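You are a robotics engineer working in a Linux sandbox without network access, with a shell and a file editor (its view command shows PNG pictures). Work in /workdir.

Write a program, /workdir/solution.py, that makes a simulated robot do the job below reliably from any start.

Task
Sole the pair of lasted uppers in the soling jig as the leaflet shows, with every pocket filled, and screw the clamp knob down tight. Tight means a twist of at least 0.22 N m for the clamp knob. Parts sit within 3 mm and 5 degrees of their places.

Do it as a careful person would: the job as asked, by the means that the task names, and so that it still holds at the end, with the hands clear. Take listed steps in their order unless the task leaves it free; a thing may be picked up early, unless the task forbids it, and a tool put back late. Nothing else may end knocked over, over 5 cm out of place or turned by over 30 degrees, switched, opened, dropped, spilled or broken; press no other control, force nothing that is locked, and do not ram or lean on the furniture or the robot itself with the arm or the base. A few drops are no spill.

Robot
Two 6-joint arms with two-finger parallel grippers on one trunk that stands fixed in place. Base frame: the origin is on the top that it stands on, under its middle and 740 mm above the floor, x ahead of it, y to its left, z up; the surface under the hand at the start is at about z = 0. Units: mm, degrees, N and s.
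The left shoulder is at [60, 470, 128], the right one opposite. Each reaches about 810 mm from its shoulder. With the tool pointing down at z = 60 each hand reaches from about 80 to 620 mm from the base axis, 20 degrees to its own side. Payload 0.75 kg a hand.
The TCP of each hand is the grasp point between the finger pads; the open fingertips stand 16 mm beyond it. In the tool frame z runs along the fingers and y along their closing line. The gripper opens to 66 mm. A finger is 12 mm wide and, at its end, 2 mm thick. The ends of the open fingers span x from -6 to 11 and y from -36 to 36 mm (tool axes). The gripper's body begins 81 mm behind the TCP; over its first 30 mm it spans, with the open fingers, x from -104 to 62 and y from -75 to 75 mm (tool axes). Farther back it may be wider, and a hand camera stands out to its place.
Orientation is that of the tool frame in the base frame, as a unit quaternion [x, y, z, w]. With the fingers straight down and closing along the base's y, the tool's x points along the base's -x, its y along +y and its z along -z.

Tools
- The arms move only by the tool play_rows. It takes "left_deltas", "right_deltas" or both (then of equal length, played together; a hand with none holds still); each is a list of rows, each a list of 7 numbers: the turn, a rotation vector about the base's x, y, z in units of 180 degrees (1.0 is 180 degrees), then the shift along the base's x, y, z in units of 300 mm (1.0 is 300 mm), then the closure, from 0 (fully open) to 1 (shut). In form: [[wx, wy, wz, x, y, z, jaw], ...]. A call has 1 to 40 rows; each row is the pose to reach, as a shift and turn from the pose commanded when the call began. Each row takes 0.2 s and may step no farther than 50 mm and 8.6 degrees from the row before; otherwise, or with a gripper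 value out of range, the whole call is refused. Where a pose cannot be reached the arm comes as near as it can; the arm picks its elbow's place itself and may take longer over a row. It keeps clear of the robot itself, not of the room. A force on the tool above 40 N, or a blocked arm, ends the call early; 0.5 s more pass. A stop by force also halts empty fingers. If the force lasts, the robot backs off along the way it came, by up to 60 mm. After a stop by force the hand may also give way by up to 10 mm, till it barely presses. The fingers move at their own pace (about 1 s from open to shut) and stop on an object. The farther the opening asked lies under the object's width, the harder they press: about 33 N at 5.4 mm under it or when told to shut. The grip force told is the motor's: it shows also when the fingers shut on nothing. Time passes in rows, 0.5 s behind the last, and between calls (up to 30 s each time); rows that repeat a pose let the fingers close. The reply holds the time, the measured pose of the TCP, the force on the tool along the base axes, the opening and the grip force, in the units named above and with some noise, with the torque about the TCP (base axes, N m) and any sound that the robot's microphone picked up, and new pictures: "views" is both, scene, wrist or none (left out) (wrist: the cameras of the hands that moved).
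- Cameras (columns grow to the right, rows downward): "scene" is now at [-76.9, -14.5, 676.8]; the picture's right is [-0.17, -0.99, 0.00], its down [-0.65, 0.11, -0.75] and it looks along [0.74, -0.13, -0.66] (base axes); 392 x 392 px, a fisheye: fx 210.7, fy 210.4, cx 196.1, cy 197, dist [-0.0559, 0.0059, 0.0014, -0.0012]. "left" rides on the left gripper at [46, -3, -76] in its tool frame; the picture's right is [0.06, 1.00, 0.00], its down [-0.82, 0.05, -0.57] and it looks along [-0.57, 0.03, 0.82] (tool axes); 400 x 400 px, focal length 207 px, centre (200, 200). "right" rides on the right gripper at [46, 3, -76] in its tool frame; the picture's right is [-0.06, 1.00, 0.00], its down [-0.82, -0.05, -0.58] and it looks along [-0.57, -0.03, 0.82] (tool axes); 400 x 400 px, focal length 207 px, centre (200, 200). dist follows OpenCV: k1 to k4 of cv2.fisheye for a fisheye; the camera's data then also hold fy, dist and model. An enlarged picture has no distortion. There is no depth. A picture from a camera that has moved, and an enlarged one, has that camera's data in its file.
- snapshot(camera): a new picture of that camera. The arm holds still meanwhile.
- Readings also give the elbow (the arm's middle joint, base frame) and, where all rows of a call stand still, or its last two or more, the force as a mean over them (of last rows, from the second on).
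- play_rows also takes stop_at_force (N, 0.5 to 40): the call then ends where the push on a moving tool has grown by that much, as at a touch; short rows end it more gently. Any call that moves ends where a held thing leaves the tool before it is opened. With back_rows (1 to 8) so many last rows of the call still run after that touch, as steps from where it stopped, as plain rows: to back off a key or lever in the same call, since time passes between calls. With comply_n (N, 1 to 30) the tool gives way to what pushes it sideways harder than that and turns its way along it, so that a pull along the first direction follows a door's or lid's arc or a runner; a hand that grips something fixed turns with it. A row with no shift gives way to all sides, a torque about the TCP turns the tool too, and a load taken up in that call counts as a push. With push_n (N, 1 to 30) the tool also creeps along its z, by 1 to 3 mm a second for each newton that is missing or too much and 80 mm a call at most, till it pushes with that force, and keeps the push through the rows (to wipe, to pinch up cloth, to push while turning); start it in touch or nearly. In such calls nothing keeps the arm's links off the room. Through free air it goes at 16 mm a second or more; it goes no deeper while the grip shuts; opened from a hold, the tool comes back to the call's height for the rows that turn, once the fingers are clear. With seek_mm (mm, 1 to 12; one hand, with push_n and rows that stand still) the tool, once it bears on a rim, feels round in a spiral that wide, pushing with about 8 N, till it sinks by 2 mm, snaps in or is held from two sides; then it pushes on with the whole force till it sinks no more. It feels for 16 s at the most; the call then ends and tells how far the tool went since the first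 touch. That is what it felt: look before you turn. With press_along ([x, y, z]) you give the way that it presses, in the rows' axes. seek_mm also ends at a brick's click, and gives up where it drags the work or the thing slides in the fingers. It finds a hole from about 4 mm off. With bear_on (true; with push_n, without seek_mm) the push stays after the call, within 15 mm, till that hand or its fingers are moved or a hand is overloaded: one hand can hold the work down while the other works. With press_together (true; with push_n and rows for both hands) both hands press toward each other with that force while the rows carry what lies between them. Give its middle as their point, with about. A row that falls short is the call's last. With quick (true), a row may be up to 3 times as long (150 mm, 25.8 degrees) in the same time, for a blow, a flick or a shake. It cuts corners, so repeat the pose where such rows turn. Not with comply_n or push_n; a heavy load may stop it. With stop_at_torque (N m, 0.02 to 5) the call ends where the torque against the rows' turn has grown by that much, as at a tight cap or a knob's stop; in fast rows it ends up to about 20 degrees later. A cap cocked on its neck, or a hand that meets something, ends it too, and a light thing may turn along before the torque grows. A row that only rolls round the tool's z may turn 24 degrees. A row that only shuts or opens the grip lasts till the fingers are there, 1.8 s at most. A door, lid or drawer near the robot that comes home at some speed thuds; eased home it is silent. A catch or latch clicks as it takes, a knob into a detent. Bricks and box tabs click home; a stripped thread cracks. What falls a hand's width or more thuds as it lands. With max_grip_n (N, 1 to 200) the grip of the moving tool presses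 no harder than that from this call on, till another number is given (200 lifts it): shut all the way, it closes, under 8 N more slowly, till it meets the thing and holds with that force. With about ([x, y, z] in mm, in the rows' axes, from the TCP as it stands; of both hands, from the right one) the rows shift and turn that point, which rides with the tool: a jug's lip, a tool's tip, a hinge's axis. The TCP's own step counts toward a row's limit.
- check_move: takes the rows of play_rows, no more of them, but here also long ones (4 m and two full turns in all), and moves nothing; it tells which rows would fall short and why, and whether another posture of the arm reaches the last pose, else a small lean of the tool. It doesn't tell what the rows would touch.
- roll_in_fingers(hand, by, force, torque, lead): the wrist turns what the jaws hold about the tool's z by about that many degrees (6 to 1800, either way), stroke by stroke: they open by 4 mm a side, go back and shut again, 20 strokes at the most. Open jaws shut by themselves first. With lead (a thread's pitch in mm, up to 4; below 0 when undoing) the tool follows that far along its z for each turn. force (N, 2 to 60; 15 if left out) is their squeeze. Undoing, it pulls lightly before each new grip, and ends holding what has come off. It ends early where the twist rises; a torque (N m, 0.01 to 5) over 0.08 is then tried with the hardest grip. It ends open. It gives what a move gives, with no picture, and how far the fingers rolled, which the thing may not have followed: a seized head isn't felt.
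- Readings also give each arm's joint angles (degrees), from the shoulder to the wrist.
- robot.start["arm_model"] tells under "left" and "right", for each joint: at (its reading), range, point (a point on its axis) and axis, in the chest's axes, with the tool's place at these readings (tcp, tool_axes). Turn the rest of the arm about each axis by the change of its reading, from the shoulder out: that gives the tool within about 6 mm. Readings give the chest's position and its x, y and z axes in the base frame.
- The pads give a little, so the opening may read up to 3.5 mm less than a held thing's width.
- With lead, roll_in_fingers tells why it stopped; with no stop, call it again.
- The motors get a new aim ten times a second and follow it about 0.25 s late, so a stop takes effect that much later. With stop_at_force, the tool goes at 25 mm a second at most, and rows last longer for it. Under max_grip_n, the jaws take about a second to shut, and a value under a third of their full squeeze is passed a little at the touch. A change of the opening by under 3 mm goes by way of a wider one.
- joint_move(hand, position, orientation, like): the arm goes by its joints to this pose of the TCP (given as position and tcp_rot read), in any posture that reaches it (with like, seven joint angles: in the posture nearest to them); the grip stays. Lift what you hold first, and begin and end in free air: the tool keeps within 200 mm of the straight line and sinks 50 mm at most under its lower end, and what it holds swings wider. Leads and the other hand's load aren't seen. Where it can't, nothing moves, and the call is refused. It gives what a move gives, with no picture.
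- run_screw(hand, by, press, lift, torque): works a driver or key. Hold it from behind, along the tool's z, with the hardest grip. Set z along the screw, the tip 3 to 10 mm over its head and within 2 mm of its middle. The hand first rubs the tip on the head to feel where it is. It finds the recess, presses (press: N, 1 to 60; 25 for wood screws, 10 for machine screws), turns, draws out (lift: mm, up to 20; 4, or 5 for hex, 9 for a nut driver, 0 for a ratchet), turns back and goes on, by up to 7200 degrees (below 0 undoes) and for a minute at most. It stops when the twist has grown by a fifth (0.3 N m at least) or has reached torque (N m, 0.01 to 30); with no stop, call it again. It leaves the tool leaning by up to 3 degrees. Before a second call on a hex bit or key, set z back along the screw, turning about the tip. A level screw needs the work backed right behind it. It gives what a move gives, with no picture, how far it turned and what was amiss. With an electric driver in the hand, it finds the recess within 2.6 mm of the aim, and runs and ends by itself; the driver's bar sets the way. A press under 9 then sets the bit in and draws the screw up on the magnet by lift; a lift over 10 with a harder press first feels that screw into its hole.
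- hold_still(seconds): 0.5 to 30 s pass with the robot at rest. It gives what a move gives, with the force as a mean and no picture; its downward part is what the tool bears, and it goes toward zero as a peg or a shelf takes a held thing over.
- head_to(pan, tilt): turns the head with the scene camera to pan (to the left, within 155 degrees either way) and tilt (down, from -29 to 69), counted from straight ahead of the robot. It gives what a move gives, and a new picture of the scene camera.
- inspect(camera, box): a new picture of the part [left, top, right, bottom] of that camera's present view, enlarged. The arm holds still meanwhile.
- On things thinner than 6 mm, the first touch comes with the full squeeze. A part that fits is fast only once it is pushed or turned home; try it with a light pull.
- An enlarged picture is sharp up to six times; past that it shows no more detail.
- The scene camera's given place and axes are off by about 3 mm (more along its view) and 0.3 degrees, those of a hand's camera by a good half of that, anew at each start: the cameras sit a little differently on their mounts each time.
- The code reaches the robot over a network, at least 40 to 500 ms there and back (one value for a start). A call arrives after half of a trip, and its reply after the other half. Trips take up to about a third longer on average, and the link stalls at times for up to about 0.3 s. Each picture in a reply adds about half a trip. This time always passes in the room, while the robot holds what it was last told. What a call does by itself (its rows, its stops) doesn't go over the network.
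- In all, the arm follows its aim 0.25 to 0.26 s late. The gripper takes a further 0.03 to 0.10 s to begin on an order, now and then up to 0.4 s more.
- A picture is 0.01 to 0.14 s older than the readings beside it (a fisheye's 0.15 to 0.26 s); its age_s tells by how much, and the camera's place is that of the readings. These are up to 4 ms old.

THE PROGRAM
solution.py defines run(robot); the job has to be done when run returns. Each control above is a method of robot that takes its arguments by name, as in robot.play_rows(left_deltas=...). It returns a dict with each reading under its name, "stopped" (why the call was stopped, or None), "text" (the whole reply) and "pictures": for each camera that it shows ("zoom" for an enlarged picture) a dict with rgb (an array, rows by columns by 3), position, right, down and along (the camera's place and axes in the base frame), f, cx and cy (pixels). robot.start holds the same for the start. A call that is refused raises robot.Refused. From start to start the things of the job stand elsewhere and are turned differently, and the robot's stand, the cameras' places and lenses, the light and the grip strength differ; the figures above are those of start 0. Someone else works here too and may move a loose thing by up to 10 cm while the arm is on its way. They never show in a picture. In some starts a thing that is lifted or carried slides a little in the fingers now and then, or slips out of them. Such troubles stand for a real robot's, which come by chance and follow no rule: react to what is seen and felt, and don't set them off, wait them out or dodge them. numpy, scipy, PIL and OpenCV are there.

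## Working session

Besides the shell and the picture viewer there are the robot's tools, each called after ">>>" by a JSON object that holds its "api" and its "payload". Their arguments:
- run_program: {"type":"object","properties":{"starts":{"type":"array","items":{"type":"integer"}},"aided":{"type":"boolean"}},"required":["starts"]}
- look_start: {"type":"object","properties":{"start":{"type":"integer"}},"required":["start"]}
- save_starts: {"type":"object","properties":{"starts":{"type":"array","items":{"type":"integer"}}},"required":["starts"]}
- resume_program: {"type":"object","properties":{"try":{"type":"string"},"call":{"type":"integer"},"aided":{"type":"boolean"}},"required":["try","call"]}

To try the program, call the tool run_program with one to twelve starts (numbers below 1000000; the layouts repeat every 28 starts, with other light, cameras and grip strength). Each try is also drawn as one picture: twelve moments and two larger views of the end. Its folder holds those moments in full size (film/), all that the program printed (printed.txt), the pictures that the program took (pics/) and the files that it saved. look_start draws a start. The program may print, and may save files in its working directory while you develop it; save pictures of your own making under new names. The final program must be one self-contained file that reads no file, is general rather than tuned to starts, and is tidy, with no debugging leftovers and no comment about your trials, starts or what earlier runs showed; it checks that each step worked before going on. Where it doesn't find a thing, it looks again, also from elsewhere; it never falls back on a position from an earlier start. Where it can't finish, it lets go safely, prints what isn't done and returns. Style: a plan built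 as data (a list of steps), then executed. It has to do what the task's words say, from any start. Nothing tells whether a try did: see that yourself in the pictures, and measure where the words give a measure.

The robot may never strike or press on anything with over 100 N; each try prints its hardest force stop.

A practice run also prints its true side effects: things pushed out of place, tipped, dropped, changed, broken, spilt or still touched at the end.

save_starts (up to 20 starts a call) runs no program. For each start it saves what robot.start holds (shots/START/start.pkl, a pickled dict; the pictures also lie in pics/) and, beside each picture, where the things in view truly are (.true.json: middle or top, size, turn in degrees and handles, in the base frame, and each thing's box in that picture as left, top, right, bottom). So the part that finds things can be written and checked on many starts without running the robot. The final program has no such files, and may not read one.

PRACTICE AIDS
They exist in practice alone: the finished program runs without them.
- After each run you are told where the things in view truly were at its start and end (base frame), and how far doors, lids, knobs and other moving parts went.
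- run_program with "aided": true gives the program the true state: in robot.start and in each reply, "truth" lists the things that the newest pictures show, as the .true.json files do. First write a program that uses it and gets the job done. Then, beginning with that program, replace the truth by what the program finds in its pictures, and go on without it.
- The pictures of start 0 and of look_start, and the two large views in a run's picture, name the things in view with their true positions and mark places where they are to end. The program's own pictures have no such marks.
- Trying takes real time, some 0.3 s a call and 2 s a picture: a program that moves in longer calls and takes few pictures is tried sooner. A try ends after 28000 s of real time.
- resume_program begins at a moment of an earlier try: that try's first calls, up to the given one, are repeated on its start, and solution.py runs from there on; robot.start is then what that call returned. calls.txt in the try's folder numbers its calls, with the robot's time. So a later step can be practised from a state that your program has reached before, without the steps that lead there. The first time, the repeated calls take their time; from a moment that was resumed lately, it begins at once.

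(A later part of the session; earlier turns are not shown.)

```bash
cd /workdir && cat src/e_scene.py; cat S.py m_c.py m_c2.py m_knob2.py
```

```text
# ---------------------------------------------------------------- where things are

class Thing:
    """Something in the scene. It rides on its parent (an arm or another thing), or lies on the table."""

    def __init__(self, belief, name, kind):
        self.belief, self.name, self.kind = belief, name, kind
        self.parent, self.known, self.done, self.unsure, self.width = None, False, False, False, 0.0

    def put(self, T, spread, parent=None, pivot=np.eye(4)):
        """Take it to be at T in its parent's frame, give or take the spread about the pivot."""
        self.parent, self.known, self.before, self.after = parent, True, T @ pivot, inv(pivot)
        self.belief.reset(self.name, spread)

    def local(self, values=None):
        return self.before @ twist((values or self.belief)[self.name]) @ self.after

    def pose(self, values=None):
        return self.local(values) if self.parent is None else self.parent.pose(values) @ self.local(values)

    def middle(self):
        return carry(self.pose(), self.kind.middle)

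    def shapes(self):
        return self.kind.sunk if self.done else self.kind.shapes

    def lineage(self):
        return [self] + (self.parent.lineage() if isinstance(self.parent, Thing) else [])

    def loosen(self, spread):
        self.belief.loosen(self.name, spread)


def lying(across, yaw):
    """The spread of something that lies flat."""
    return [across, across, 0.1, 0.05, 0.05, yaw]


def free(along, about):
    return [along] * 3 + [about] * 3


class Ground:
    """The height of everything on the table, and the same widened by several margins."""

    CORNER, SIZE = np.array([-200, -850]), np.array([1100, 1700])
    MARGINS = (0, 1, 2, 3, 4, 6, 8, 11, 15)

    def __init__(self, blocks):
        level = np.zeros(self.SIZE, np.uint8)
        for outline, height in sorted(blocks, key=lambda block: block[1]):
            corners = np.round((outline - self.CORNER)[:, ::-1] * 8).astype(np.int32)
            cv2.fillPoly(level, [corners], int(np.clip(height, 0, 255)), shift=3)
        levels = [level]
        for step in np.diff(self.MARGINS):
            shape = cv2.MORPH_RECT if len(levels) == 2 else cv2.MORPH_ELLIPSE
            levels.append(cv2.dilate(levels[-1], cv2.getStructuringElement(shape, (2 * step + 1,) * 2)))
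        self.levels = np.dstack(levels)

    def under(self, points):
        i, j = np.clip(np.round(points[:, :2] - self.CORNER).astype(int), 0, self.SIZE - 1).T
        return self.levels[i, j]

    def room(self, points):
        """The widest margin that all these points keep; -1 if one of them strikes something."""
        clear = np.all(self.under(points) <= np.minimum(points[:, 2:], 254), 0).sum()
        return self.MARGINS[clear - 1] if clear else -1

    def resting(self, kind, T):
        """How a kind comes to lie if it is let down over the flat pose T."""
        heights = self.under(carry(T, kind.feet))[:, 0].astype(float)
        if not heights.any():
            return T
        plane = np.c_[kind.feet[:, :2], np.ones(len(heights))]
        ahead, aside, height = linprog([0, 0, 1], -plane, -heights, bounds=[(-0.5, 0.5), (-0.5, 0.5), (0, None)]).x
        return T @ twist([0, 0, height, *np.degrees(np.arctan([aside, -ahead])), 0])

    def landing(self, kind, eye, x, y, yaw):
        """The lowest resting pose of a kind whose patch shows, from the eye, as if it lay on the table at x, y."""
        for lift in (*range(0, 40, 4), *range(40, 160, 12)):
            xy = eye[:2] + ([x, y] - eye[:2]) * (1 - lift / (eye[2] - kind.patch[1]))
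            T = self.resting(kind, flat(*xy, 0, yaw) @ shift(*-kind.middle))
            if carry(T, kind.middle)[2] <= lift + 2:
                break
        return T


class Overhead:
    """Pictures from one place, laid on the table's plane, in tints relative to the table's own."""

    STEP, CORNER, SIZE = 2.0, np.array([-60, -680]), (440, 680)

    def __init__(self, views, cameras, screens):
        self.eye = cameras[0][:3, 3]
        points = at_height(self.CORNER + self.STEP * np.indices(self.SIZE).reshape(2, -1).T, 0)
        rgb, inside = np.zeros((*self.SIZE, 3), np.float32), np.zeros(self.SIZE)
        for view, camera in zip(views, cameras):
            seen = carry(inv(camera), points)
            pixels = view.pixels(seen).reshape(*self.SIZE, 2)
            depth = np.minimum(pixels, view.size - 1 - pixels).min(2) * (seen[:, 2] > 20).reshape(self.SIZE)
            better = depth > inside
            rgb[better], inside[better] = view.colours(pixels)[better], depth[better]
        valid = (inside > 0).astype(np.uint8)
        for points in screens:
            cv2.fillConvexPoly(valid, cv2.convexHull(self.cells(points)[:, ::-1].astype(np.int32)), 0)
        table = np.median(rgb[valid > 0], 0)
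        tint = np.log((np.where(valid[..., None], rgb, table) + 8) / (table + 8))
        red, blue = tint[..., 0] - tint[..., 1], tint[..., 2] - tint[..., 1]
        self.hue, self.saturation = np.degrees(np.arctan2(blue, red)), np.hypot(red, blue)
        level = tint.mean(2)
        around = cv2.medianBlur(np.clip(128 + 100 * level, 0, 255).astype(np.uint8), 61) / 100 - 1.28
        self.brightness = level - np.clip(around, -0.3, 0.3)
        slope = np.hypot(*np.gradient(cv2.GaussianBlur(level, (0, 0), 0.8)))
        self.relief = cv2.erode(cv2.dilate(slope, np.ones((7, 7))), np.ones((13, 13)))

    def cells(self, points):
        """Where points in the room show in the grid."""
        below = self.eye[:2] + (points[:, :2] - self.eye[:2]) * self.eye[2] / np.maximum(self.eye[2] - points[:, 2:], 20)
        return (below - self.CORNER) / self.STEP

    def places(self, kind, count):
        """The likeliest (x, y, yaw) for the patch of a kind's colour."""
        colour, (outline, height) = kind.colour, kind.patch
        mask = (self.brightness > colour.brightness[0]) & (self.brightness < colour.brightness[1]) & (self.relief >= colour.relief)
        if colour.hue is None:
            mask &= self.saturation < colour.saturation
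        else:
            mask &= (self.saturation > colour.saturation) & (np.abs(wrap(self.hue - colour.hue)) < 20)
        nearer = 1 - height / self.eye[2]
        outline = (outline - kind.middle[:2]) / nearer / self.STEP
        half = int(norm(outline).max()) + 9
        yaws = [0] if kind.turns == ANY_TURN else range(0, 180, 12)
        answers = []
        for yaw in yaws:
            inner = np.zeros((2 * half + 1,) * 2, np.float32)
            cv2.fillPoly(inner, [np.round(outline @ turn('z', -yaw)[:2, :2] + half)[:, ::-1].astype(np.int32)], 1)
            ring = cv2.dilate(inner, np.ones((15, 15))) - cv2.dilate(inner, np.ones((7, 7)))
            answers.append(cv2.filter2D(mask.astype(np.float32), -1, inner / inner.sum() - ring / ring.sum()))
        best, which = np.max(answers, 0), np.argmax(answers, 0)
        found = []
        while len(found) < count and best.max() > 0.12:
            i, j = np.unravel_index(best.argmax(), best.shape)
            xy = self.eye[:2] + (self.CORNER + self.STEP * np.array([i, j]) - self.eye[:2]) * nearer
            if abs(xy[1]) < np.interp(xy[0], [0, 60, 150, 220], [380, 380, 540, 640]) and norm(xy) > 55:
                found.append((*xy, yaws[which[i, j]]))
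            cv2.circle(best, (int(j), int(i)), int(0.8 * (half - 9)) + 5, 0, -1)
        return found


def fisheye_pixels(picture, points):
    lens = np.array([[picture['f'], 0, picture['cx']], [0, picture['fy'], picture['cy']], [0, 0, 1.0]])
    seen = carry(inv(View(picture).given), points)[None]
    return cv2.fisheye.projectPoints(seen, np.zeros(3), np.zeros(3), lens, np.array(picture['dist'], float))[0][0]


def in_sight(view, camera, thing):
    seen = carry(inv(camera) @ thing.pose(), thing.kind.shapes[0].points)
    pixels = view.pixels(seen)
    return np.any((seen[:, 2] > 20) & np.all((pixels > -30) & (pixels < view.size + 30), 1))


class Scene:
    """The jig, the leaflet and the parts, as the cameras find them."""

    WALL = 330.0

    def __init__(self, robot, belief, kinds):
        self.robot, self.belief = robot, belief
        self.jig, self.leaflet = Thing(belief, 'jig', JIG), Thing(belief, 'leaflet', LEAFLET)
        self.parts = [Thing(belief, f'{kind.name} {number}', kind) for number, kind in enumerate(kinds)]
        self.tilts = cycle((60, 57, 63))
        belief.reset('head', [3, 3, 4, 0.3, 0.3, 0.3])

    def things(self):
        return [thing for thing in [self.jig, self.leaflet] + self.parts if thing.known]

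    def loose(self, kind=None):
        return [part for part in self.parts if not part.done and kind in (None, part.kind)]

    def missing(self):
        return [part for part in self.loose() if not part.known]

    def ground(self, without=None):
        blocks = [(circle(52), 20), (circle(36), 255), (rectangle(400, 1700, self.jig.pose()[0, 3] + self.WALL + 200), 255)]
        for y in (-470, 470):
            blocks += [(circle(106, 16, 60, y)[1::2], 6), (circle(70, 16, 60, y), 170)]
        for thing in self.things():
            if thing is not without:
                T = thing.pose()
                blocks += [(carry(T, at_height(outline, 0))[:, :2], T[2, 3] + height + 0.3) for outline, height in thing.kind.blocks]
        return Ground(blocks)

    # from the head

    def tiles(self):
        """Enlarged pictures of the whole table."""
        picture = self.robot.head_to(pan=0, tilt=next(self.tilts))['pictures']['scene']
        views = []
        for x in (170, 520):
            for y in (-370, 0, 370):
                corners = fisheye_pixels(picture, at_height(rectangle(370, 390, x, y), 0))
                middle, half = (corners.min(0) + corners.max(0)) / 2, np.ptp(corners, axis=0).max() / 2
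                box = [int(v) for v in (*(middle - half), *(middle + half))]
                views.append(View(self.robot.inspect(camera='scene', box=box)['pictures']['zoom']))
        return views

    @staticmethod
    def head_camera(view, values):
        return view.given @ twist(values['head'])

    def match(self, kind, views, camera_of, start, spread, search=0, reaches=(6, 3, 2)):
        """Lay a kind on the edges near a flat pose: the pose found, and the fit."""
        backs = [inv(camera_of(view, self.belief)) for view in views]

        def layout_of(x):
            T = start @ flat(x[0], x[1], 0, x[2])
            return [(view, shape, back @ T, True) for view, back in zip(views, backs) for shape in kind.shapes]

        x, information = np.zeros(3), prior(spread)
        if search:
            x, _ = coarse_fit(layout_of, x, information + prior(1e3, 1e3, 0.1), search)
        fit = Fit(layout_of, x, information, reaches)
        return start @ flat(fit.x[0], fit.x[1], 0, fit.x[2]), fit

    def settle_in(self, thing, T, views, camera_of, groups):
        """Enter a thing that was found at T into the belief."""
        thing.put(T, lying(20, 10))
        self.belief.accept(self.belief.fit(groups + [thing.name], lambda values: [
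            (view, shape, inv(camera_of(view, values)) @ thing.pose(values), True)
            for view in views for shape in thing.kind.shapes], (2,)))
        thing.loosen(lying(0.6, 0.2 if thing is self.jig else 1.5))

    def find_fixtures(self, views):
        def best(thing, views, starts, spread, search):
            found = [self.match(thing.kind, views, self.head_camera, start, spread, search, (10, 5, 3, 2)) for start in starts]
            T, fit = max(found, key=lambda pair: np.dot(pair[1].scores, pair[1].counts))
            if fit.merit < 0.45:
                raise Trouble(f'the {thing.name} was not found')
            self.settle_in(thing, T, views, self.head_camera, [])

        best(self.jig, views[4:5], [flat(370, 0, 0, yaw) for yaw in range(-12, 13, 4)], [80, 80, 8], 120)
        behind = [self.jig.pose() @ shift(x, y) for x in (130, 142, 160) for y in range(-120, 121, 15)]
        best(self.leaflet, views[3:], behind, [30, 60, 4], 0)

    def screens(self):
        """Points round each of the things whose colours could be taken for a part's."""
        tall = [self.leaflet] + [part for part in self.loose() if part.known and part.kind.height > 50]
        arcs = [carry(self.jig.pose(), prism(outline, PLATE_TOP, top)) for outline, top in JIG.blocks[2:]]
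        return arcs + [carry(thing.pose(), np.vstack([shape.points for shape in thing.kind.shapes])) for thing in tall]

    def find_parts(self, views, camera_of, groups):
        """Look for the missing parts, the tall ones first."""
        cameras = [camera_of(view, self.belief) for view in views]
        for tall in (True, False):
            batch = [part for part in self.missing() if (part.kind.height > 50) == tall]
            overhead, ground, sightings = Overhead(views, cameras, self.screens()), self.ground(), []
            for kind in dict.fromkeys(part.kind for part in batch):
                for place in overhead.places(kind, sum(part.kind.colour == kind.colour for part in self.parts) + 2):
                    sightings.append((*self.sighting(kind, place, ground, views, cameras, camera_of), kind))
            for score, T, view, kind in sorted(sightings, key=lambda sighting: -sighting[0]):
                wanted = [part for part in batch if part.kind is kind and not part.known]
                eye, top = cameras[0][:3, 3], kind.middle + [0, 0, kind.patch[1]]
                rivals = [carry(part.pose(), part.kind.middle + [0, 0, part.kind.patch[1]]) for part in self.parts
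                          if part.known and (not part.done or part.kind.colour == kind.colour)]
                if score > 0.5 and wanted and all(norm(np.cross(unit(carry(T, top) - eye), rival - eye)) > 9 for rival in rivals):
                    self.settle_in(wanted[0], T, [view], camera_of, groups)

    def sighting(self, kind, place, ground, views, cameras, camera_of):
        """How well a kind fits round a patch of its colour, its pose there, and the view that shows it."""
        x, y, yaw = place
        centred = [np.abs(view.pixels(carry(inv(camera), [[x, y, kind.patch[1]]]))[0] - view.size / 2).max()
                   for view, camera in zip(views, cameras)]
        view, eye = views[np.argmin(centred)], cameras[0][:3, 3]
        extra = range(0, 360, 24) if kind.height > 50 else {1: HALF_TURN, 2: (0, 45, 90, 135)}.get(len(kind.turns), (0,))
        found = [self.match(kind, [view], camera_of, ground.landing(kind, eye, x, y, yaw + e), [8, 8, 12], 10) for e in extra]
        T, _ = max(found, key=lambda pair: pair[1].merit)
        found += [self.match(kind, [view], camera_of, T @ offset, [8, 8, 12])
                  for offset in (shift(), shift(x=-4), shift(x=4), shift(y=-3), shift(y=3))]
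        T, fit = max(found, key=lambda pair: pair[1].merit)
        return fit.merit, T, view

    # from a hand

    def look(self, arm, view, focus, search=0, guesses=({},), reaches=(8, 4, 2), near=130):
        """Fit the things in focus, their neighbours and the fingers to a picture of the hand's camera.

        The fit has a score and a count of edge samples for each thing.
        """
        camera = arm.camera()
        others = [thing for thing in self.things() if thing not in focus and in_sight(view, camera, thing)]
        centre = arm.pose()[:2, 3]
        tracked = focus + [thing for thing in others if thing is self.jig or
                           thing is not self.leaflet and norm(thing.pose()[:2, 3] - centre) < near]
        covers = [thing for thing in others if thing not in tracked]
        fingers = [(FINGERS[side], shift(y=side * arm.gap / 2)) for side in (-1, 1)]

        def layout_from(values):
            back, hand = inv(arm.camera(values)), inv(arm.mount(values))
            return ([(view, shape, T, thing in tracked) for thing in tracked + covers
                     for T in [back @ thing.pose(values)] for shape in thing.shapes()]
                    + [(view, shape, hand @ T, False) for shape, T in fingers])

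        names = list(dict.fromkeys(member.name for thing in tracked for member in thing.lineage()))
        fit = self.belief.fit(arm.groups + names, layout_from, reaches, search, guesses)
        owners = np.array([number for number, thing in enumerate(tracked) for _ in thing.shapes()])
        counts, hits = (np.bincount(owners, weights) for weights in (fit.counts, np.multiply(fit.counts, fit.scores)))
        fit.count, fit.score = dict(zip(tracked, counts)), dict(zip(tracked, hits / np.maximum(counts, 1)))
        return fit
import sys,glob,re
# S.py run: one line per step
for f in sorted(glob.glob(f'/workdir/runs/{sys.argv[1]}*/out.txt')):
    print(f.split('/')[-2]); cur=''; last=0
    for l in open(f):
        l=l.rstrip()
        if l.startswith('=='):
            if cur and (len(sys.argv)<3 or re.search(sys.argv[2],cur)): print(cur)
            cur=re.sub(r' call (\d+) t .*',r' c\1',l[3:]).replace('left','L').replace('right','R')
        elif 'choice' in l: cur+=' '+re.sub(r'.*\] (.)\w+ cost (\S+) w (\d+) lean (\d+)',r'\1 \2 w\3 l\4',l)
        elif l.startswith('   miss'): cur+=' |'+re.sub(r'\s+',' ',l[8:l.index('proud')+10])
        elif l.startswith('   rests'): cur+=' R'+re.sub(r'\s+',' ',l[9:])
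        elif l.startswith('   touch'): cur+=' T'+l.split()[1]
        elif l.startswith('  L'): m=re.match(r'  L(\d+)',l); last=m.group(1)
        elif not l.startswith(('  gap','   tw','   stroke','  STOP','   stop','  found: missing [] raised []')): cur+=f' !!L{last} '+l[-90:]
    print(cur)
exec(open('m_ref.py').read())
# m_c.py half run n n n run n n : crops round the first thing in focus
half=float(sys.argv[1]); ims=[]
for a in sys.argv[2:]:
    if '_' in a: L=looks(a); continue
    for n in range(int(a.split('-')[0]),int(a.split('-')[-1])+1):
        l=L[n]; ims.append(crop(l,l['focus'][0],half=half,out=450))
sheet(ims,4)
exec(open('m_ref.py').read())
half=float(sys.argv[1]); ims=[]
for a in sys.argv[2:]:
    if '_' in a: L=looks(a+'/../'+a); continue
    for n in range(int(a.split('-')[0]),int(a.split('-')[-1])+1):
        l=L[n]; ims.append(crop(l,l['focus'][0],half=half,out=320,dots=False))
sheet(ims,6)
exec(open('m_ref.py').read())
cases=pickle.load(open('knob_cases.pkl','rb'))
def shape_of(r,h,bev,hole,hz,wh=1.0,top=0):
    body=bevelled(circle(r),h,bev); s=Shape(0.3).piece(body,DARK).solid(body)
    if hole: s.line(at_height(circle(hole),h-hz),DARK,weight=wh)
    return s
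def run(shape,tilt=0.4,depth=3):
    out=[]
    for name,l,l0 in cases:
        v=mkview(l['view']); K=l['things']['clamp knob 19'][1]; J=l['things']['jig'][1]; K0=flat(*K[:3,3],yaw_of(K)); B=inv(l['cam']); M=B@l['tool']
        lay=lambda x:[(v,shape,B@K0@twist(x),True)]+[(v,FINGERS[s],M@shift(y=s*l['gap']/2),False) for s in(-1,1)]
        f=Fit(lay,np.zeros(6),prior([3,3,depth,tilt,tilt,.1]),(4,2,2)); T=K0@twist(f.x)
        stud=carry(J,[STUD_X,0,0]); d=(inv(K0)[:3,:3]@(T[:3,3]-stud)); tip=carry(inv(T)@l['tool'],FINGERTIP)[:,2].min()
        out.append([d[0],d[1],T[2,3],f.x[4],f.merit,tip,np.degrees(np.arcsin((inv(K0)@l['tool'])[0,2]))])
    return np.array(out)
if __name__=='__main__':
  o=run(shape_of(18,18,1,4.4,.5),2)
  for c,r in zip(cases,o): print(c[0],c[1]['side'][0],r.round(1))
  for args in ((18,18,1,4.4,.5),(17.8,18,1,4.4,.5),(17.6,18,1,4.4,.5),(17.8,18,.3,4.4,.5),(17.8,18,1.8,4.4,.5),(17.8,18,1,4.4,.5,3),(17.8,18,1,4.1,.5,3),(17.8,18,1,0,0)):
    for tilt in (0.1,2):
      o=run(shape_of(*args),tilt); print(args,tilt,o.mean(0).round(2),o.std(0).round(2))
```

```bash
cd /workdir && python S.py 032 '!!L' | cut -c1-420 | head -70
```

```text
032_start0
L midsole c70 l 2.7 w56 l6 !!L26 left midsole: the left midsole is not where it should be
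L midsole c84 !!L29   examined left midsole 2 [454.2 518.7   0. ] 32 tilt 0.0 [1.   1.   0.1  0.05 0.05 1.  ] l 2.7 w56 l0 |[ 0.9 -0.5 2. -0.6 -1.3 0.3] proud 3.9  |[ 0.1 -0.2 1.6 -0.7 -1.1 0.1] proud 3.3  |[-0. -0.4 1.6 -0.4 -1.1 0.1] proud 3.2  |[ 0.5 -0.3 1.9 -0.6 -1.2 -0.1] proud 3.7  |[-0. -0.3 0. -0.5 0.1 0.1] proud 0.3  R[-0.1 0.1 0.5 -0.6 -0.1 0.2] 0.9
R arch shank c159 r 3.0 w34 l6 |[ 0.8 0.3 5.7 -0. 0.1 0.3] proud -0.1 !!L61 right arch shank: the arch shank has swung in the fingers
R heel pad c312 r 4.5 w18 l6 |[-1.4 -0.3 8.9 0.1 0.3 -0. ] proud 2.5  !!L128 right heel pad: the cushion pad is not where it should be
tightening c558 !!L246   wrench left 0.0 !!L250    bar -0.6 [-40.9  -1.1 124.9] !!L254    bar -0.5 [-41.   -1.2 125. ] !!L258    bar -0.5 [-41.   -1.2 125.1] !!L262    bar -0.5 [-41.   -1.3 125.2] !!L266    bar -0.5 [-41.   -1.3 125.2] !!L270    bar -0.5 [-41.1  -1.3 125.3] !!L274    bar -0.5 [-41.   -1.2 125.3] !!L278    bar -0.5 [-41.   -1.3 125.4] !!L282    bar -0.5 [-40.9  -1.4 125.4]
checking the clamp c662 !!L285    tight 136.8 !!L286    bar 0.2 [-40.6  -0.7 125.4] !!L286 END calls 668 t 1813.8 real 2842
032_start1
finding the things c0 !!L0   found: missing ['arch shank 5'] raised []
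R arch shank c131 !!L45 right arch shank: no grip fitted the arch shank where it lay
R arch shank c149 !!L50  examined arch shank 5 [ 694.2 -298.3    0. ] 109 tilt 0.0 [1.   1.   0.1  0.05 0.05 1.  ] !!L51 right arch shank: no grip fitted the arch shank where it lay
R heel light c227 r 19.2 w18 l39 RELAY !!L76 an: row 3 (row 3: the arm would meet the robot's body; short by 14.0 mm and 1.0 degrees)"] !!L76 right heel light: the move ended early: the arm fell short
R heel light c337 !!L76   examined heel light 7 [ 150.4 -382.4    0. ] 67 tilt 0.0 [1.   1.   0.1  0.05 0.05 1.  ] r 9.9 w26 l21 RELAY r 3.6 w18 l12 |[-0.9 0.6 5.8 0.1 -0. 0. ] proud -0.0 T-0.7
L upper c561 !!L162 ined lasted left upper 14 [514.1 452.8   0. ] -76 tilt 0.0 [1.   1.   0.1  0.05 0.05 1.  ] l 2.5 w18 l0 |[ 1.2 -4.2 5.3 -2.2 -0.7 -0.3] proud 7.0  |[ 0.1 1.6 -0.4 0.1 -0.3 0. ] proud 0.0  R[ 0. 0.5 1.6 -1.3 0.2 1.1] 2.2
R upper c591 !!L187 d lasted right upper 15 [ 340.8 -447.7    0. ] 10 tilt 0.0 [1.   1.   0.1  0.05 0.05 1.  ] r 2.4 w18 l0 |[ 1.9 -0.2 -0.2 0. 0.1 0. ] proud -0.0 R[ 0.5 0.2 0.4 1.5 0.4 -0.3] 1.2
tightening c724 !!L267   wrench right 0.0 !!L271    bar -0.1 [-41.6  -0.6 124.6] !!L275    bar -0.3 [-42.    0.  124.6] !!L279    bar -0.6 [-42.4   1.8 124.6] !!L283    bar -0.2 [-42.1  -0.3 124.5] !!L287    bar -0.2 [-41.8  -0.5 124.5] !!L291    bar -0.6 [-41.8   0.2 124.6] !!L295    bar -0.2 [-42.2   0.6 124.6] !!L299    bar -0.3 [-41.8  -0.  124.6]
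checking the clamp c804 !!L302    tight 138.5 !!L303    bar 0.8 [-40.8  -0.5 124.6] !!L303 END calls 809 t 1724.0 real 2721
032_start10
L outsole c30 l 2.7 w56 l6 !!L14 left outsole: the left outsole is not where it should be
L outsole c44 !!L17   examined left outsole 0 [321.2 223.5   0. ] 2 tilt 0.0 [1.   1.   0.1  0.05 0.05 1.  ] l 2.7 w56 l0 |[ 0.1 -0.3 -0. -0.2 -0.1 -0.2] proud 0.2  R[-0. 0.2 0.3 -0.3 -0.1 -0.2] 0.5
R outsole c66 r 2.6 w56 l6 !!L25 w 4 (right hand): the held thing left the tool; the commanded pose is now the measured one
R outsole c85 !!L28 amined right outsole 1 [ 283.8 -211.5    0. ] 171 tilt 0.0 [1.   1.   0.1  0.05 0.05 1.  ] r 2.6 w56 l6 |[ 0.3 -0.2 1.5 0.5 -0.9 -0.1] proud 2.8  R[ 0. -0.7 -0. -0.3 0.3 0.2] 0.4
R arch shank c180 !!L58 right arch shank: no grip fitted the arch shank where it lay
R arch shank c344 !!L58 right arch shank: no grip fitted the arch shank where it lay
R arch shank c526 !!L58 right arch shank: no grip fitted the arch shank where it lay
R arch shank c718 !!L58 right arch shank: no grip fitted the arch shank where it lay
R arch shank c885 !!L58 right arch shank: no grip fitted the arch shank where it lay
R arch shank c1064 !!L58 right arch shank: no grip fitted the arch shank where it lay !!L58 r, right upper, left cap, right cap, press bar, clamp knob, tightening, checking the clamp !!L58 END calls 1236 t 641.4 real 1398
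032_start12
L midsole c64 l 3.2 w56 l0 !!L27 left midsole: the left midsole is not where it should be
tightening c450 !!L193   wrench right 0.9999999999999002 !!L197    bar -0.2 [-41.1  -0.5 125.3] !!L199    bar -0.3 [-41.2  -0.5 125.3] !!L203    bar -0.3 [-41.3  -0.4 125.3] !!L207    bar -0.3 [-41.3  -0.6 125.3] !!L211    bar -0.4 [-41.3  -0.5 125.4] !!L215    bar -0.3 [-41.3  -0.6 125.4] !!L219    bar -0.4 [-41.3  -0.4 125.4] !!L223    bar -0.3 [-41.3  -0.6 125.4]
checking the clamp c541 !!L224    tight 138.7 !!L225    bar 0.2 [-40.9  -0.4 125.4] !!L225 END calls 546 t 1427.9 real 2303
032_start14
L outsole c30 l 3.2 w56 l6 !!L14 left outsole: the left outsole is not where it should be
L outsole c44 !!L19   examined left outsole 0 [201.5 227.9   0. ] 166 tilt 0.0 [1.   1.   0.1  0.05 0.05 1.  ] l 3.3 w56 l0 |[ 0.4 -0.2 -0.3 -0.1 -0.2 -0. ] proud 0.0  R[ 0.4 -0.2 -0.2 -0.3 -0.1 -0. ] 0.1
L midsole c83 l 3.1 w56 l0 |[-0.9 -0.6 1.4 -0.3 -1.3 0.4] proud 3.2  |[-0.3 -0.3 1.6 -0.3 -1.5 0.2] proud 3.7  |[-0.4 -0.6 1.5 -0.3 -1.5 0.3] proud 3.6  |[-0.4 -0.5 1.3 -0.4 -1.4 0.4] proud 3.3  |[ 2.5 -0.5 4.4 -1.1 -2.1 -0.1] proud 7.5  |[ 2.3 0.1 3.8 -0.7 -2. -0.2] proud 6.8  |[-1.2 -0.3 4.3 -0.9 -0.3 -0. ] proud 5.0  |[ 1.1 -0.2 4.9 -1.1 -1.6 -0. ] proud 7.4  !!L50 left midsole: the left midsole does not go into i
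R heel light c245 r 3.7 w18 l6 |[-0.7 0.7 8.8 -0.1 -0.1 0.1] proud 1.4  |[-0.8 0.7 8.9 -0.1 0. -0.1] proud 1.1  |[ 0.4 1.1 8. 0.1 -0. 0.2] proud -0.0 |[-0.2 1. 7.9 0.1 -0. -0.1] proud -0.1 |[-1.5 -3.2 10.7 -0.8 0.4 0.2] proud 2.6  |[-0.2 1.1 8. 0. -0. -0. ] proud -0.1 |[-0.4 1. 7.8 0.2 -0. -0.2] proud -0.4 |[-0.1 0.8 9.4 -0. 0. 0.3] proud 1.0  !!L140 right heel light: the heel light does not go into its place
tightening c562 !!L283   wrench right 0.0 !!L287    bar -0.1 [-41.4   0.7 124.8] !!L291    bar -0.1 [-41.5   0.7 124.9] !!L295    bar -0.2 [-41.4   0.7 124.9] !!L299    bar -0.1 [-41.5   0.8 124.9] !!L301    bar -0.2 [-41.6   0.5 125. ] !!L303    bar -0.2 [-41.5   0.7 125. ] !!L307    bar -0.2 [-41.5   0.7 125. ] !!L311    bar -0.2 [-41.5   0.6 125. ] !!L315    bar -0.2 [-41.5   0.6 125.1]
checking the clamp c655 !!L318    tight 138.6 !!L319    bar 0.7 [-40.9   0.7 125.1] !!L319 END calls 660 t 1890.2 real 2847
032_start15
L outer pad c214 l 4.6 w18 l6 |[ 0.8 -0.3 4.1 -0.2 0.4 0.2] proud 2.0  !!L94 left outer pad: the cushion pad has swung in the fingers
tightening c497 !!L239   wrench right 0.0 !!L243    bar 0.1 [-42.    0.1 124.9] !!L247    bar -0.1 [-41.9   0.1 125. ] !!L251    bar 0.0 [-42.5   0.8 125. ] !!L255    bar -0.2 [-42.2  -0.3 125. ] !!L259    bar -0.0 [-42.7   1.  125. ] !!L263    bar 0.1 [-43.2   0.6 125. ] !!L267    bar -0.4 [-43.    0.7 125. ] !!L271    bar 0.0 [-43.    0.4 125. ] !!L271 w 1 (right hand): the held thing left the tool; the commanded p
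tightening c623 !!L271   wrench right 0.0 !!L275    bar 0.4 [-42.5   0.2 125.1]
checking the clamp c643 !!L278    tight 138.8 !!L279    bar 0.4 [-42.4   0.  125.1] !!L279 END calls 648 t 1589.7 real 2738
032_start17
tightening c460 !!L230   wrench left 0.0 !!L234    bar -0.4 [-40.8   0.5 124.7] !!L238    bar -0.4 [-40.7   0.2 124.7] !!L242    bar -0.4 [-40.8   0.1 124.7] !!L246    bar -0.4 [-40.8  -0.  124.8] !!L250    bar -0.3 [-40.8   0.  124.8] !!L254    bar -0.4 [-40.7  -0.2 124.9] !!L258    bar -0.4 [-40.7  -0.1 124.9] !!L262    bar -0.4 [-40.8  -0.1 125. ] !!L266    bar -0.3 [-40.8  -0.1 125. ]
checking the clamp c558 !!L269    tight 137.0 !!L270    bar -0.3 [-40.7  -0.3 125. ] !!L270 END calls 563 t 1610.3 real 2545
032_start18
L outer pad c213 l 4.7 w18 l0 |[ 2.4 0.1 2.2 0.1 -0.2 0.2] proud -1.5 !!L92 left outer pad: the cushion pad has swung in the fingers
L outer pad c242 l 4.7 w18 l0 !!L101 left outer pad: the cushion pad is not where it should be
L outer pad c269 l 4.7 w18 l6 |[-0.1 0.2 4.5 -0.5 0.2 0.3] proud -2.4 !!L110 left outer pad: the cushion pad has swung in the fingers
tightening c516 !!L217   wrench right 0.0 !!L221    bar 0.0 [-41.3  -0.2 125.2] !!L225    bar -0.1 [-41.4   0.6 125.2] !!L229    bar -0.2 [-41.3  -0.1 125.3] !!L233    bar -0.2 [-41.3  -0.6 125.3] !!L237    bar -0.1 [-41.4  -0.7 125.3] !!L241    bar -0.2 [-41.1  -0.8 125.3] !!L245    bar -0.2 [-41.2  -0.1 125.3] !!L249    bar -0.0 [-41.5  -0.7 125.3]
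checking the clamp c602 !!L252    tight 138.9 !!L253    bar 0.2 [-40.7  -0.9 125.3] !!L253 END calls 607 t 1789.2 real 2685
032_start19
R midsole c90 r 7.4 w58 l12 !!L32 right midsole: the fingers did not close on the right midsole
R midsole c108 !!L35 xamined right midsole 3 [ 674.4 -449.2    0. ] 73 tilt 0.0 [1.   1.   0.1  0.05 0.05 1.  ] r 8.7 w54 l14 RELAY !!L37 w 1 (right hand): the held thing left the tool; the commanded pose is now the measured one !!L37   found: missing ['right midsole 3'] raised [] !!L37   found: missing ['right midsole 3'] raised [] !!L38   found: missing ['right midsole 3'] raised [] !!L39   found: missing ['right m
R midsole c145 !!L44 xamined right midsole 3 [ 697.4 -457.8    0. ] 66 tilt 0.0 [1.   1.   0.1  0.05 0.05 1.  ] r 11.0 w51 l19 RELAY r 2.8 w56 l6 |[-0.4 0.4 -0.7 0.3 0.6 0.1] proud 0.1  R[ 0.3 0. 0.4 -0.2 0.3 -0. ] 0.8
L inner pad c316 l 4.1 w18 l6 |[ 0. -0.9 6. -0. 0.3 -0.5] proud 2.3  |[-0.1 -1.8 7.7 -0.4 0.3 -0.1] proud 3.5  |[ 0.8 0.3 4.7 -0.2 0.1 0.3] proud 0.4  !!L137 left inner pad: the cushion pad has swung in the fingers
clamp knob c534 l 3.6 w36 l12 |[ 1.2 0.4 8.8 0.1 -1.5 -0.1] proud 9.3  |[ 0.7 -0.5 10.2 0.1 -1.9 -0.2] proud 10.8 |[-0.6 -0.3 11.9 0.2 -1.9 0. ] proud 12.5 |[-1.2 0.6 10.4 -0.1 -1.6 0. ] proud 10.9 |[-0.4 0.2 10.6 0. -1.4 0.1] proud 11.0 |[ 0.7 0.2 10.7 -0. -1.6 -0. ] proud 11.2 |[-1.5 -1.5 9.1 0.1 -1.4 -0.2] proud 9.5  |[ 0.2 -1. 10. -0.2 -1.6 -0.2] proud 10.5 !!L302 clamp knob: the clamp knob does not go into its p
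clamp knob c590 l 3.5 w36 l12 |[ 1.2 2.7 11.7 -0.2 -1.9 0.1] proud 12.3 |[-0.2 -0.7 16. 0.2 -2.1 -0.1] proud 16.6 |[-0.3 -0.1 10.4 0.2 -1.6 -0.1] proud 10.9 |[ 1. 0.4 4.5 0. -1.1 -0.1] proud 4.8  |[ 0.7 0.2 5.7 0.3 -1.6 0. ] proud 6.2  |[-1.3 0.1 9.1 0.3 -1.6 0. ] proud 9.6  |[-1.5 -0.1 8.6 -0.1 -1.5 -0. ] proud 9.0  |[ 0.8 0.2 9.3 0.3 -1.3 -0.1] proud 9.7  !!L359 clamp knob: the clamp knob does not go into its place
tightening c665 !!L377   wrench right 0.0 !!L381    bar -0.1 [-41.4   0.  124.5] !!L385    bar -0.1 [-41.5  -0.1 124.6] !!L389    bar 1.6 [-42.   -0.1 124.6] !!L393    bar -0.2 [-41.7   0.1 124.6] !!L397    bar -0.2 [-41.6   0.1 124.6] !!L401    bar -0.2 [-41.6   0.2 124.6] !!L405    bar -0.2 [-41.6   0.1 124.6] !!L409    bar -0.2 [-41.6   0.  124.6]
checking the clamp c756 !!L412    tight 138.9 !!L413    bar 0.4 [-41.7   0.2 124.6] !!L413 END calls 761 t 2340.5 real 3408
032_start5
tightening c448 !!L218   wrench right 0.9999999999999002 !!L220    bar -0.1 [-41.5  -0.1 125.4] !!L224    bar -0.1 [-41.7   0.5 125.3] !!L228    bar -0.3 [-41.6  -0.7 125.3] !!L232    bar -0.3 [-41.6  -0.4 125.4] !!L236    bar -0.1 [-41.7  -0.1 125.4] !!L240    bar -0.2 [-41.8   0.2 125.4] !!L244    bar -0.2 [-41.7  -0.1 125.4] !!L248    bar -0.1 [-42.    0.4 125.4]
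checking the clamp c547 !!L251    tight 138.7 !!L252    bar 0.0 [-41.1  -0.8 125.5] !!L252 END calls 552 t 1484.8 real 2381
032_start7
tightening c493 !!L236   wrench left 0.0 !!L240    bar 0.4 [-41.2   0.8 124.8] !!L244    bar 0.3 [-41.3   0.4 124.9] !!L248    bar 0.3 [-41.3   0.5 124.9] !!L252    bar 0.3 [-41.2   0.4 125. ] !!L256    bar 0.3 [-41.2   0.4 125. ] !!L260    bar 0.3 [-41.3   0.3 125. ] !!L264    bar 0.3 [-41.2   0.2 125.1] !!L268    bar 0.3 [-41.1   0.3 125.1]
checking the clamp c586 !!L271    tight 137.4 !!L272    bar 0.5 [-41.4   0.4 125.1] !!L272 END calls 592 t 1484.1 real 2443
032_start9
L arch shank c109 l 3.8 w34 l6 |[ 1.2 -0.7 8.4 -0.1 0.1 0.3] proud 1.7  |[ 0.8 -0.1 7.9 0.3 -0.2 0.2] proud 0.8  |[ 0.7 -0.3 8.5 -0.6 -0.2 0.2] proud 1.0  |[ 0.7 -0.3 8.7 -0.1 -0.2 0. ] proud 1.1  |[-0.3 -0.3 8.8 -0.1 -0. 0.1] proud 1.2  |[ 0. -4.9 10.4 -0.7 -0.5 0.4] proud 2.7  |[ 0.9 0.2 8.1 -0.3 -0.2 0.1] proud 1.0  |[ 0.8 -0.3 8.9 -0.4 -0.2 -0.1] proud 1.5  !!L73 left arch shank: the arch shank does not go into i
```

```bash
cd /workdir && cat m_ref.py | head -50; python m_c2.py 28 032_start15 92-94 032_start0 59-61 032_start18 90-92 108-110 032_start19 135-137
```

```text
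exec(open('dev.py').read())
def collect(runs,want,pred):
    """looks in which a thing whose kind name contains want lies still"""
    out=[]
    for r in runs:
        for n,l in looks(r).items():
            for name,(k,T) in l['things'].items():
                if want in k and pred(l,name,T):
                    C=inv(l['cam'])@T; u=l['v'].pixels(carry(C,[KIND[k].middle]))[0]
                    if 0<C[2,3]<300 and np.all(np.abs(u-l['v'].size/2)<170): out.append((l,name,k,T))
    return out
def mkobs(l,name,k,T,key,Tn,spread):
    v=l['v']; J=l['things']['jig'][1]; side=l['side']; M=inv(l['cam'])@l['tool']
    others=[(KIND[kk],TT) for nn,(kk,TT) in l['things'].items() if nn not in (name,'jig','leaflet') and norm(TT[:2,3]-T[:2,3])<140]
    def layout(x,S):
        B=inv(l['cam']@twist(x[:6])); out=[(v,s,B@Tn@twist(x[6:12]),True) for s in S[key]] if isinstance(S.get(key),list) else [(v,S[n],B@Tn@twist(x[6:12]),True) for n in S if n.startswith(key)]
        out+=[(v,s,B@J,True) for s in JIG.shapes]+[(v,s,B@TT,False) for kk,TT in others for s in kk.shapes]
        return out+[(v,FINGERS[s],M@shift(y=s*l['gap']/2),False) for s in(-1,1)]
    return dict(x=np.zeros(12),info=prior([.7,.7,.7,.15,.15,.15],spread),layout=layout,l=l)
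def show(obs,idx):
    sheet([cv2.resize(drawfit(O(obs[i]),obs[i]['l']['v'],1.5),(450,450),interpolation=cv2.INTER_AREA) for i in idx],4)
def level(T,z): return flat(T[0,3],T[1,3],z,yaw_of(T))
```

View /tmp/m.png

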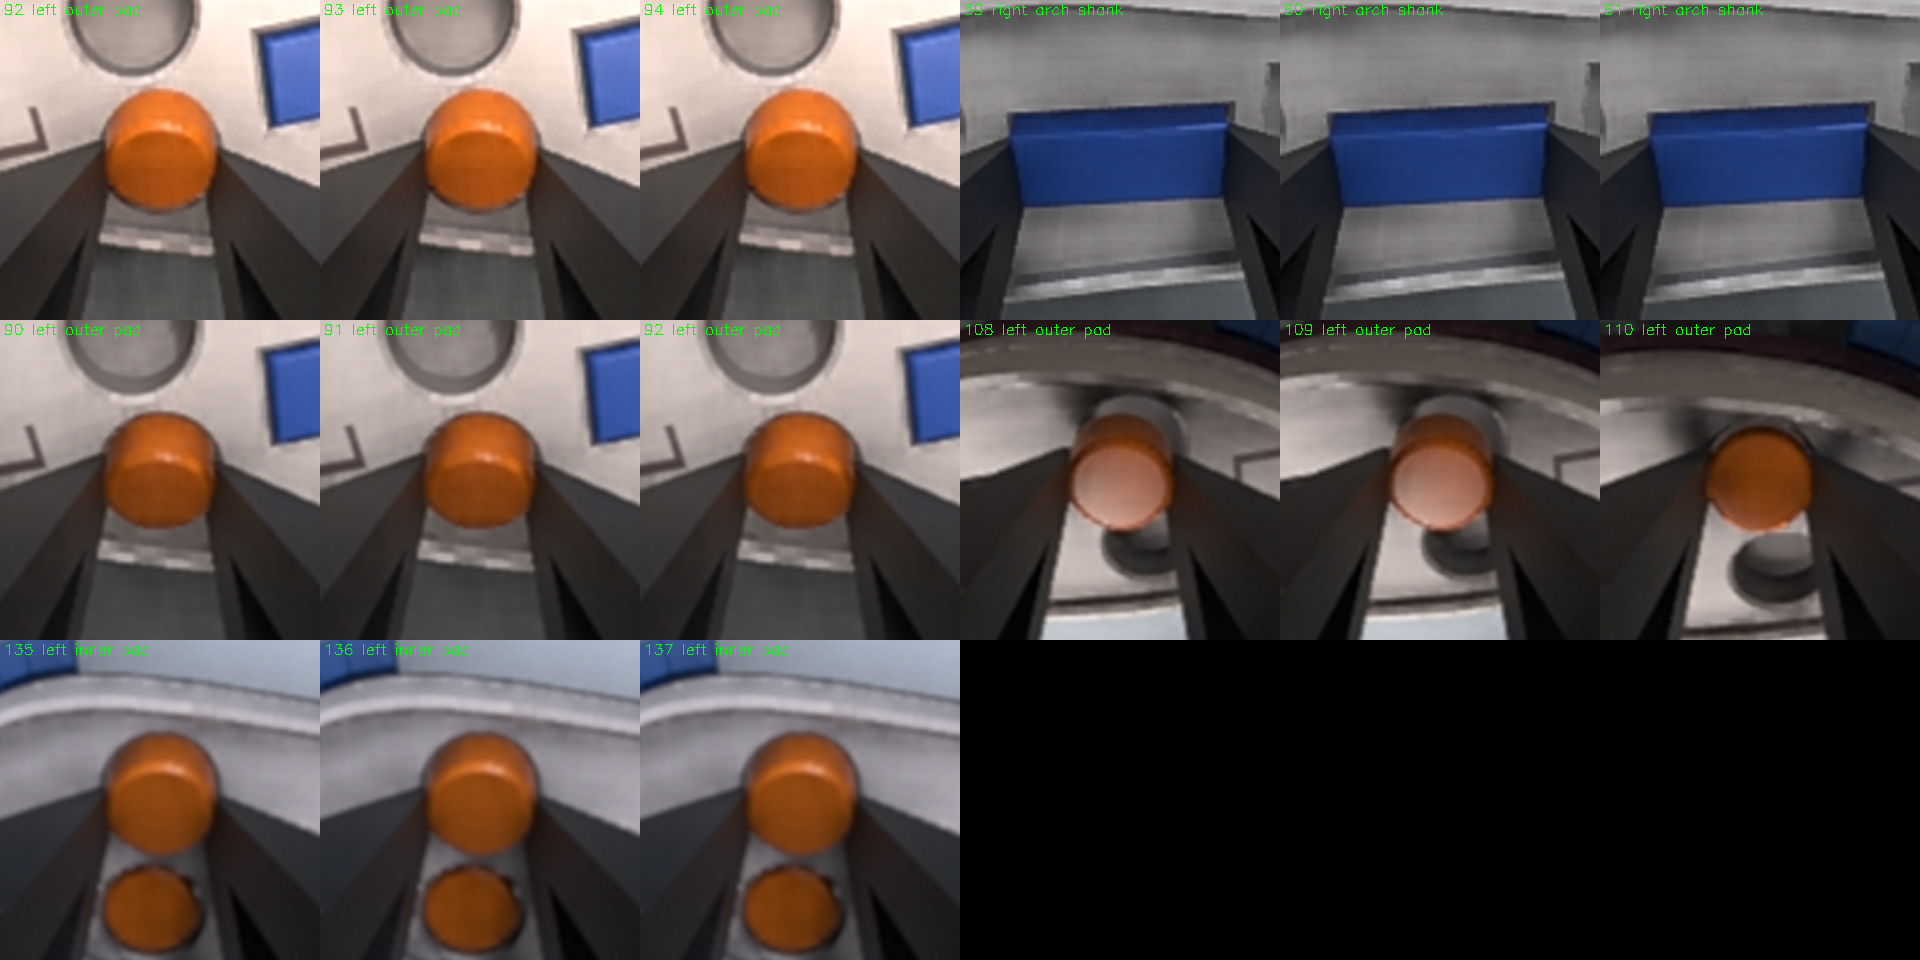

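```bash
cd /workdir && for s in "15 92" "0 59" "18 90" "18 108" "19 135"; do set -- $s; echo "--- $1"; grep -A9 "^  L$2 " runs/032_start$1/out.txt | cut -c1-170; done
```

```text
--- 15
  L92 hion pad 10:0.48/34 t midsole 2:0.68/419 sur 7.3 arm [-0.3  0.8 -0.7] own [ 0.  -0.   0.1 -0.   0.   0. ]
  L93 hion pad 10:0.48/34 t midsole 2:0.68/419 sur 7.3 arm [-0.3  0.8 -0.7] own [ 0.  -0.   0.1 -0.   0.   0. ]
  L94 hion pad 10:0.48/34 t midsole 2:0.68/419 sur 7.3 arm [-0.3  0.8 -0.7] own [ 0.  -0.   0.1 -0.   0.   0. ]
   miss [ 0.8 -0.3  4.1 -0.2  0.4  0.2] proud 2.0 stop 2.0 [ 8.7 -9.6 15.4] like -0.01
left outer pad: the cushion pad has swung in the fingers
  gap 26.7 -> 26.6 0.0N z 20.3 F [ 1.32 -1.19  8.27]
  found: missing [] raised []
== left outer pad call 240 t 485
  choice cushion pad 10 [241. 183.] left cost 4.6 w 18 lean 6 
  L95 hion pad 10:0.84/42 sur 0.8 arm [ 0.1 -0.   0.1] own [-2.4 -0.6  0.   0.  -0.   1. ]
--- 0
  L59 rch shank 5:0.71/68 t midsole 3:0.55/328 sur 4.4 arm [-0.3  0.  -0.2] own [ 0.1  0.  -0.1  0.  -0.  -0. ]
  L60 rch shank 5:0.71/68 t midsole 3:0.55/328 sur 4.4 arm [-0.3  0.  -0.2] own [ 0.1  0.  -0.1  0.  -0.  -0. ]
  L61 rch shank 5:0.71/68 t midsole 3:0.55/328 sur 4.4 arm [-0.3  0.  -0.2] own [ 0.1  0.  -0.1  0.  -0.  -0. ]
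   miss [ 0.8  0.3  5.7 -0.   0.1  0.3] proud -0.1 stop 5.9 [1.9 2.2 3.5] like 0.26
right arch shank: the arch shank has swung in the fingers
  gap 42.7 -> 42.7 0.0N z 22.4 F [-0.5   0.38  0.99]
  found: missing [] raised []
== right arch shank call 188 t 398
  choice arch shank 5 [ 306. -179.] right cost 2.6 w 34 lean 0 
  L62 rch shank 5:0.91/66 sur 1.8 arm [0.3 0.1 0.5] own [-0.4  0.3  0.   0.  -0.   0.2]
--- 18
  L90 shion pad 9:0.54/30 t midsole 2:0.79/424 sur 5.1 arm [-0.4 -0.  -0.4] own [ 0.  -0.1  0.3 -0.1  0.   0. ]
  L91 shion pad 9:0.54/30 t midsole 2:0.79/424 sur 5.1 arm [-0.4 -0.  -0.4] own [ 0.  -0.1  0.3 -0.1  0.   0. ]
  L92 shion pad 9:0.54/30 t midsole 2:0.79/424 sur 5.1 arm [-0.4 -0.  -0.4] own [ 0.  -0.1  0.3 -0.1  0.   0. ]
   miss [ 2.4  0.1  2.2  0.1 -0.2  0.2] proud -1.5 stop 3.7 [ 8.1 -7.2 10.1] like 0.21
left outer pad: the cushion pad has swung in the fingers
  gap 26.7 -> 26.4 0.0N z 24.3 F [-0.1  -0.51  0.86]
  found: missing [] raised []
== left outer pad call 242 t 582
  choice cushion pad 9 [274. 180.] left cost 4.7 w 18 lean 0 
  L93 shion pad 9:0.83/40 sur 1.7 arm [-0.4 -0.5 -0.2] own [ 0.   0.2 -0.  -0.  -0.   0.1]
--- 18
  L108 shion pad 9:0.65/62 t midsole 2:0.48/197 sur 8.7 arm [ 0.9 -1.2  1.2] own [ 0.1 -0.  -0.2  0.  -0.   0. ]
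  L109 shion pad 9:0.65/62 t midsole 2:0.48/197 sur 8.7 arm [ 0.9 -1.2  1.2] own [ 0.1 -0.  -0.2  0.  -0.   0. ]
  L110 shion pad 9:0.74/34 t midsole 2:0.35/183 sur 10.0 arm [-1.   0.7 -0.2] own [ 0.   0.  -0.1  0.1 -0.  -0. ]
   miss [-0.1  0.2  4.5 -0.5  0.2  0.3] proud -2.4 stop 6.9 [ 6.4 -5.2  9.2] like -0.05
left outer pad: the cushion pad has swung in the fingers
  gap 26.7 -> 26.7 0.0N z 21.2 F [-0.22 -0.54  0.54]
  found: missing [] raised []
== left outer pad call 296 t 713
  choice cushion pad 9 [277. 178.] left cost 4.7 w 18 lean 6 
  L111 shion pad 9:0.92/40 sur 2.1 arm [-0.1 -0.7 -0.3] own [-0.5  0.4 -0.   0.  -0.   0.1]
--- 19
  L135 hion pad 12:0.71/38 t midsole 2:0.68/242 sur 2.2 arm [-0.2  0.1  0.3] own [-0.1 -0.   0.2 -0.   0.  -0. ]
  L136 hion pad 12:0.71/38 t midsole 2:0.68/242 sur 2.2 arm [-0.2  0.1  0.3] own [-0.1 -0.   0.2 -0.   0.  -0. ]
  L137 hion pad 12:0.71/38 t midsole 2:0.68/242 sur 2.2 arm [-0.2  0.1  0.3] own [-0.1 -0.   0.2 -0.   0.  -0. ]
   miss [ 0.8  0.3  4.7 -0.2  0.1  0.3] proud 0.4 stop 4.3 [-9.  11.7  0.5] like -0.08
left inner pad: the cushion pad has swung in the fingers
  gap 26.7 -> 26.6 0.1N z 18.1 F [-0.88  0.38  7.24]
  found: missing [] raised []
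== left inner pad call 355 t 825
  choice cushion pad 12 [273. 212.] left cost 4.1 w 18 lean 6 
  L138 hion pad 12:0.90/36 sur 2.6 arm [0.1 0.3 0.1] own [ 1.1 -1.1  0.  -0.  -0.   2.1]
```

```bash
cd /workdir && python m_c2.py 22 032_start15 88 91 94 032_start0 56 58 61 032_start18 87 89 92 104 107 110 032_start19 128 134 137 032_start0 123 125 128 032_start18 97 98 101; grep -n "like" runs/032_start*/out.txt | sed 's/.*like//' | sort -n | head -30 | tr '\n' ' '
```

```text
 -0.08  -0.05  -0.01                                                       
```

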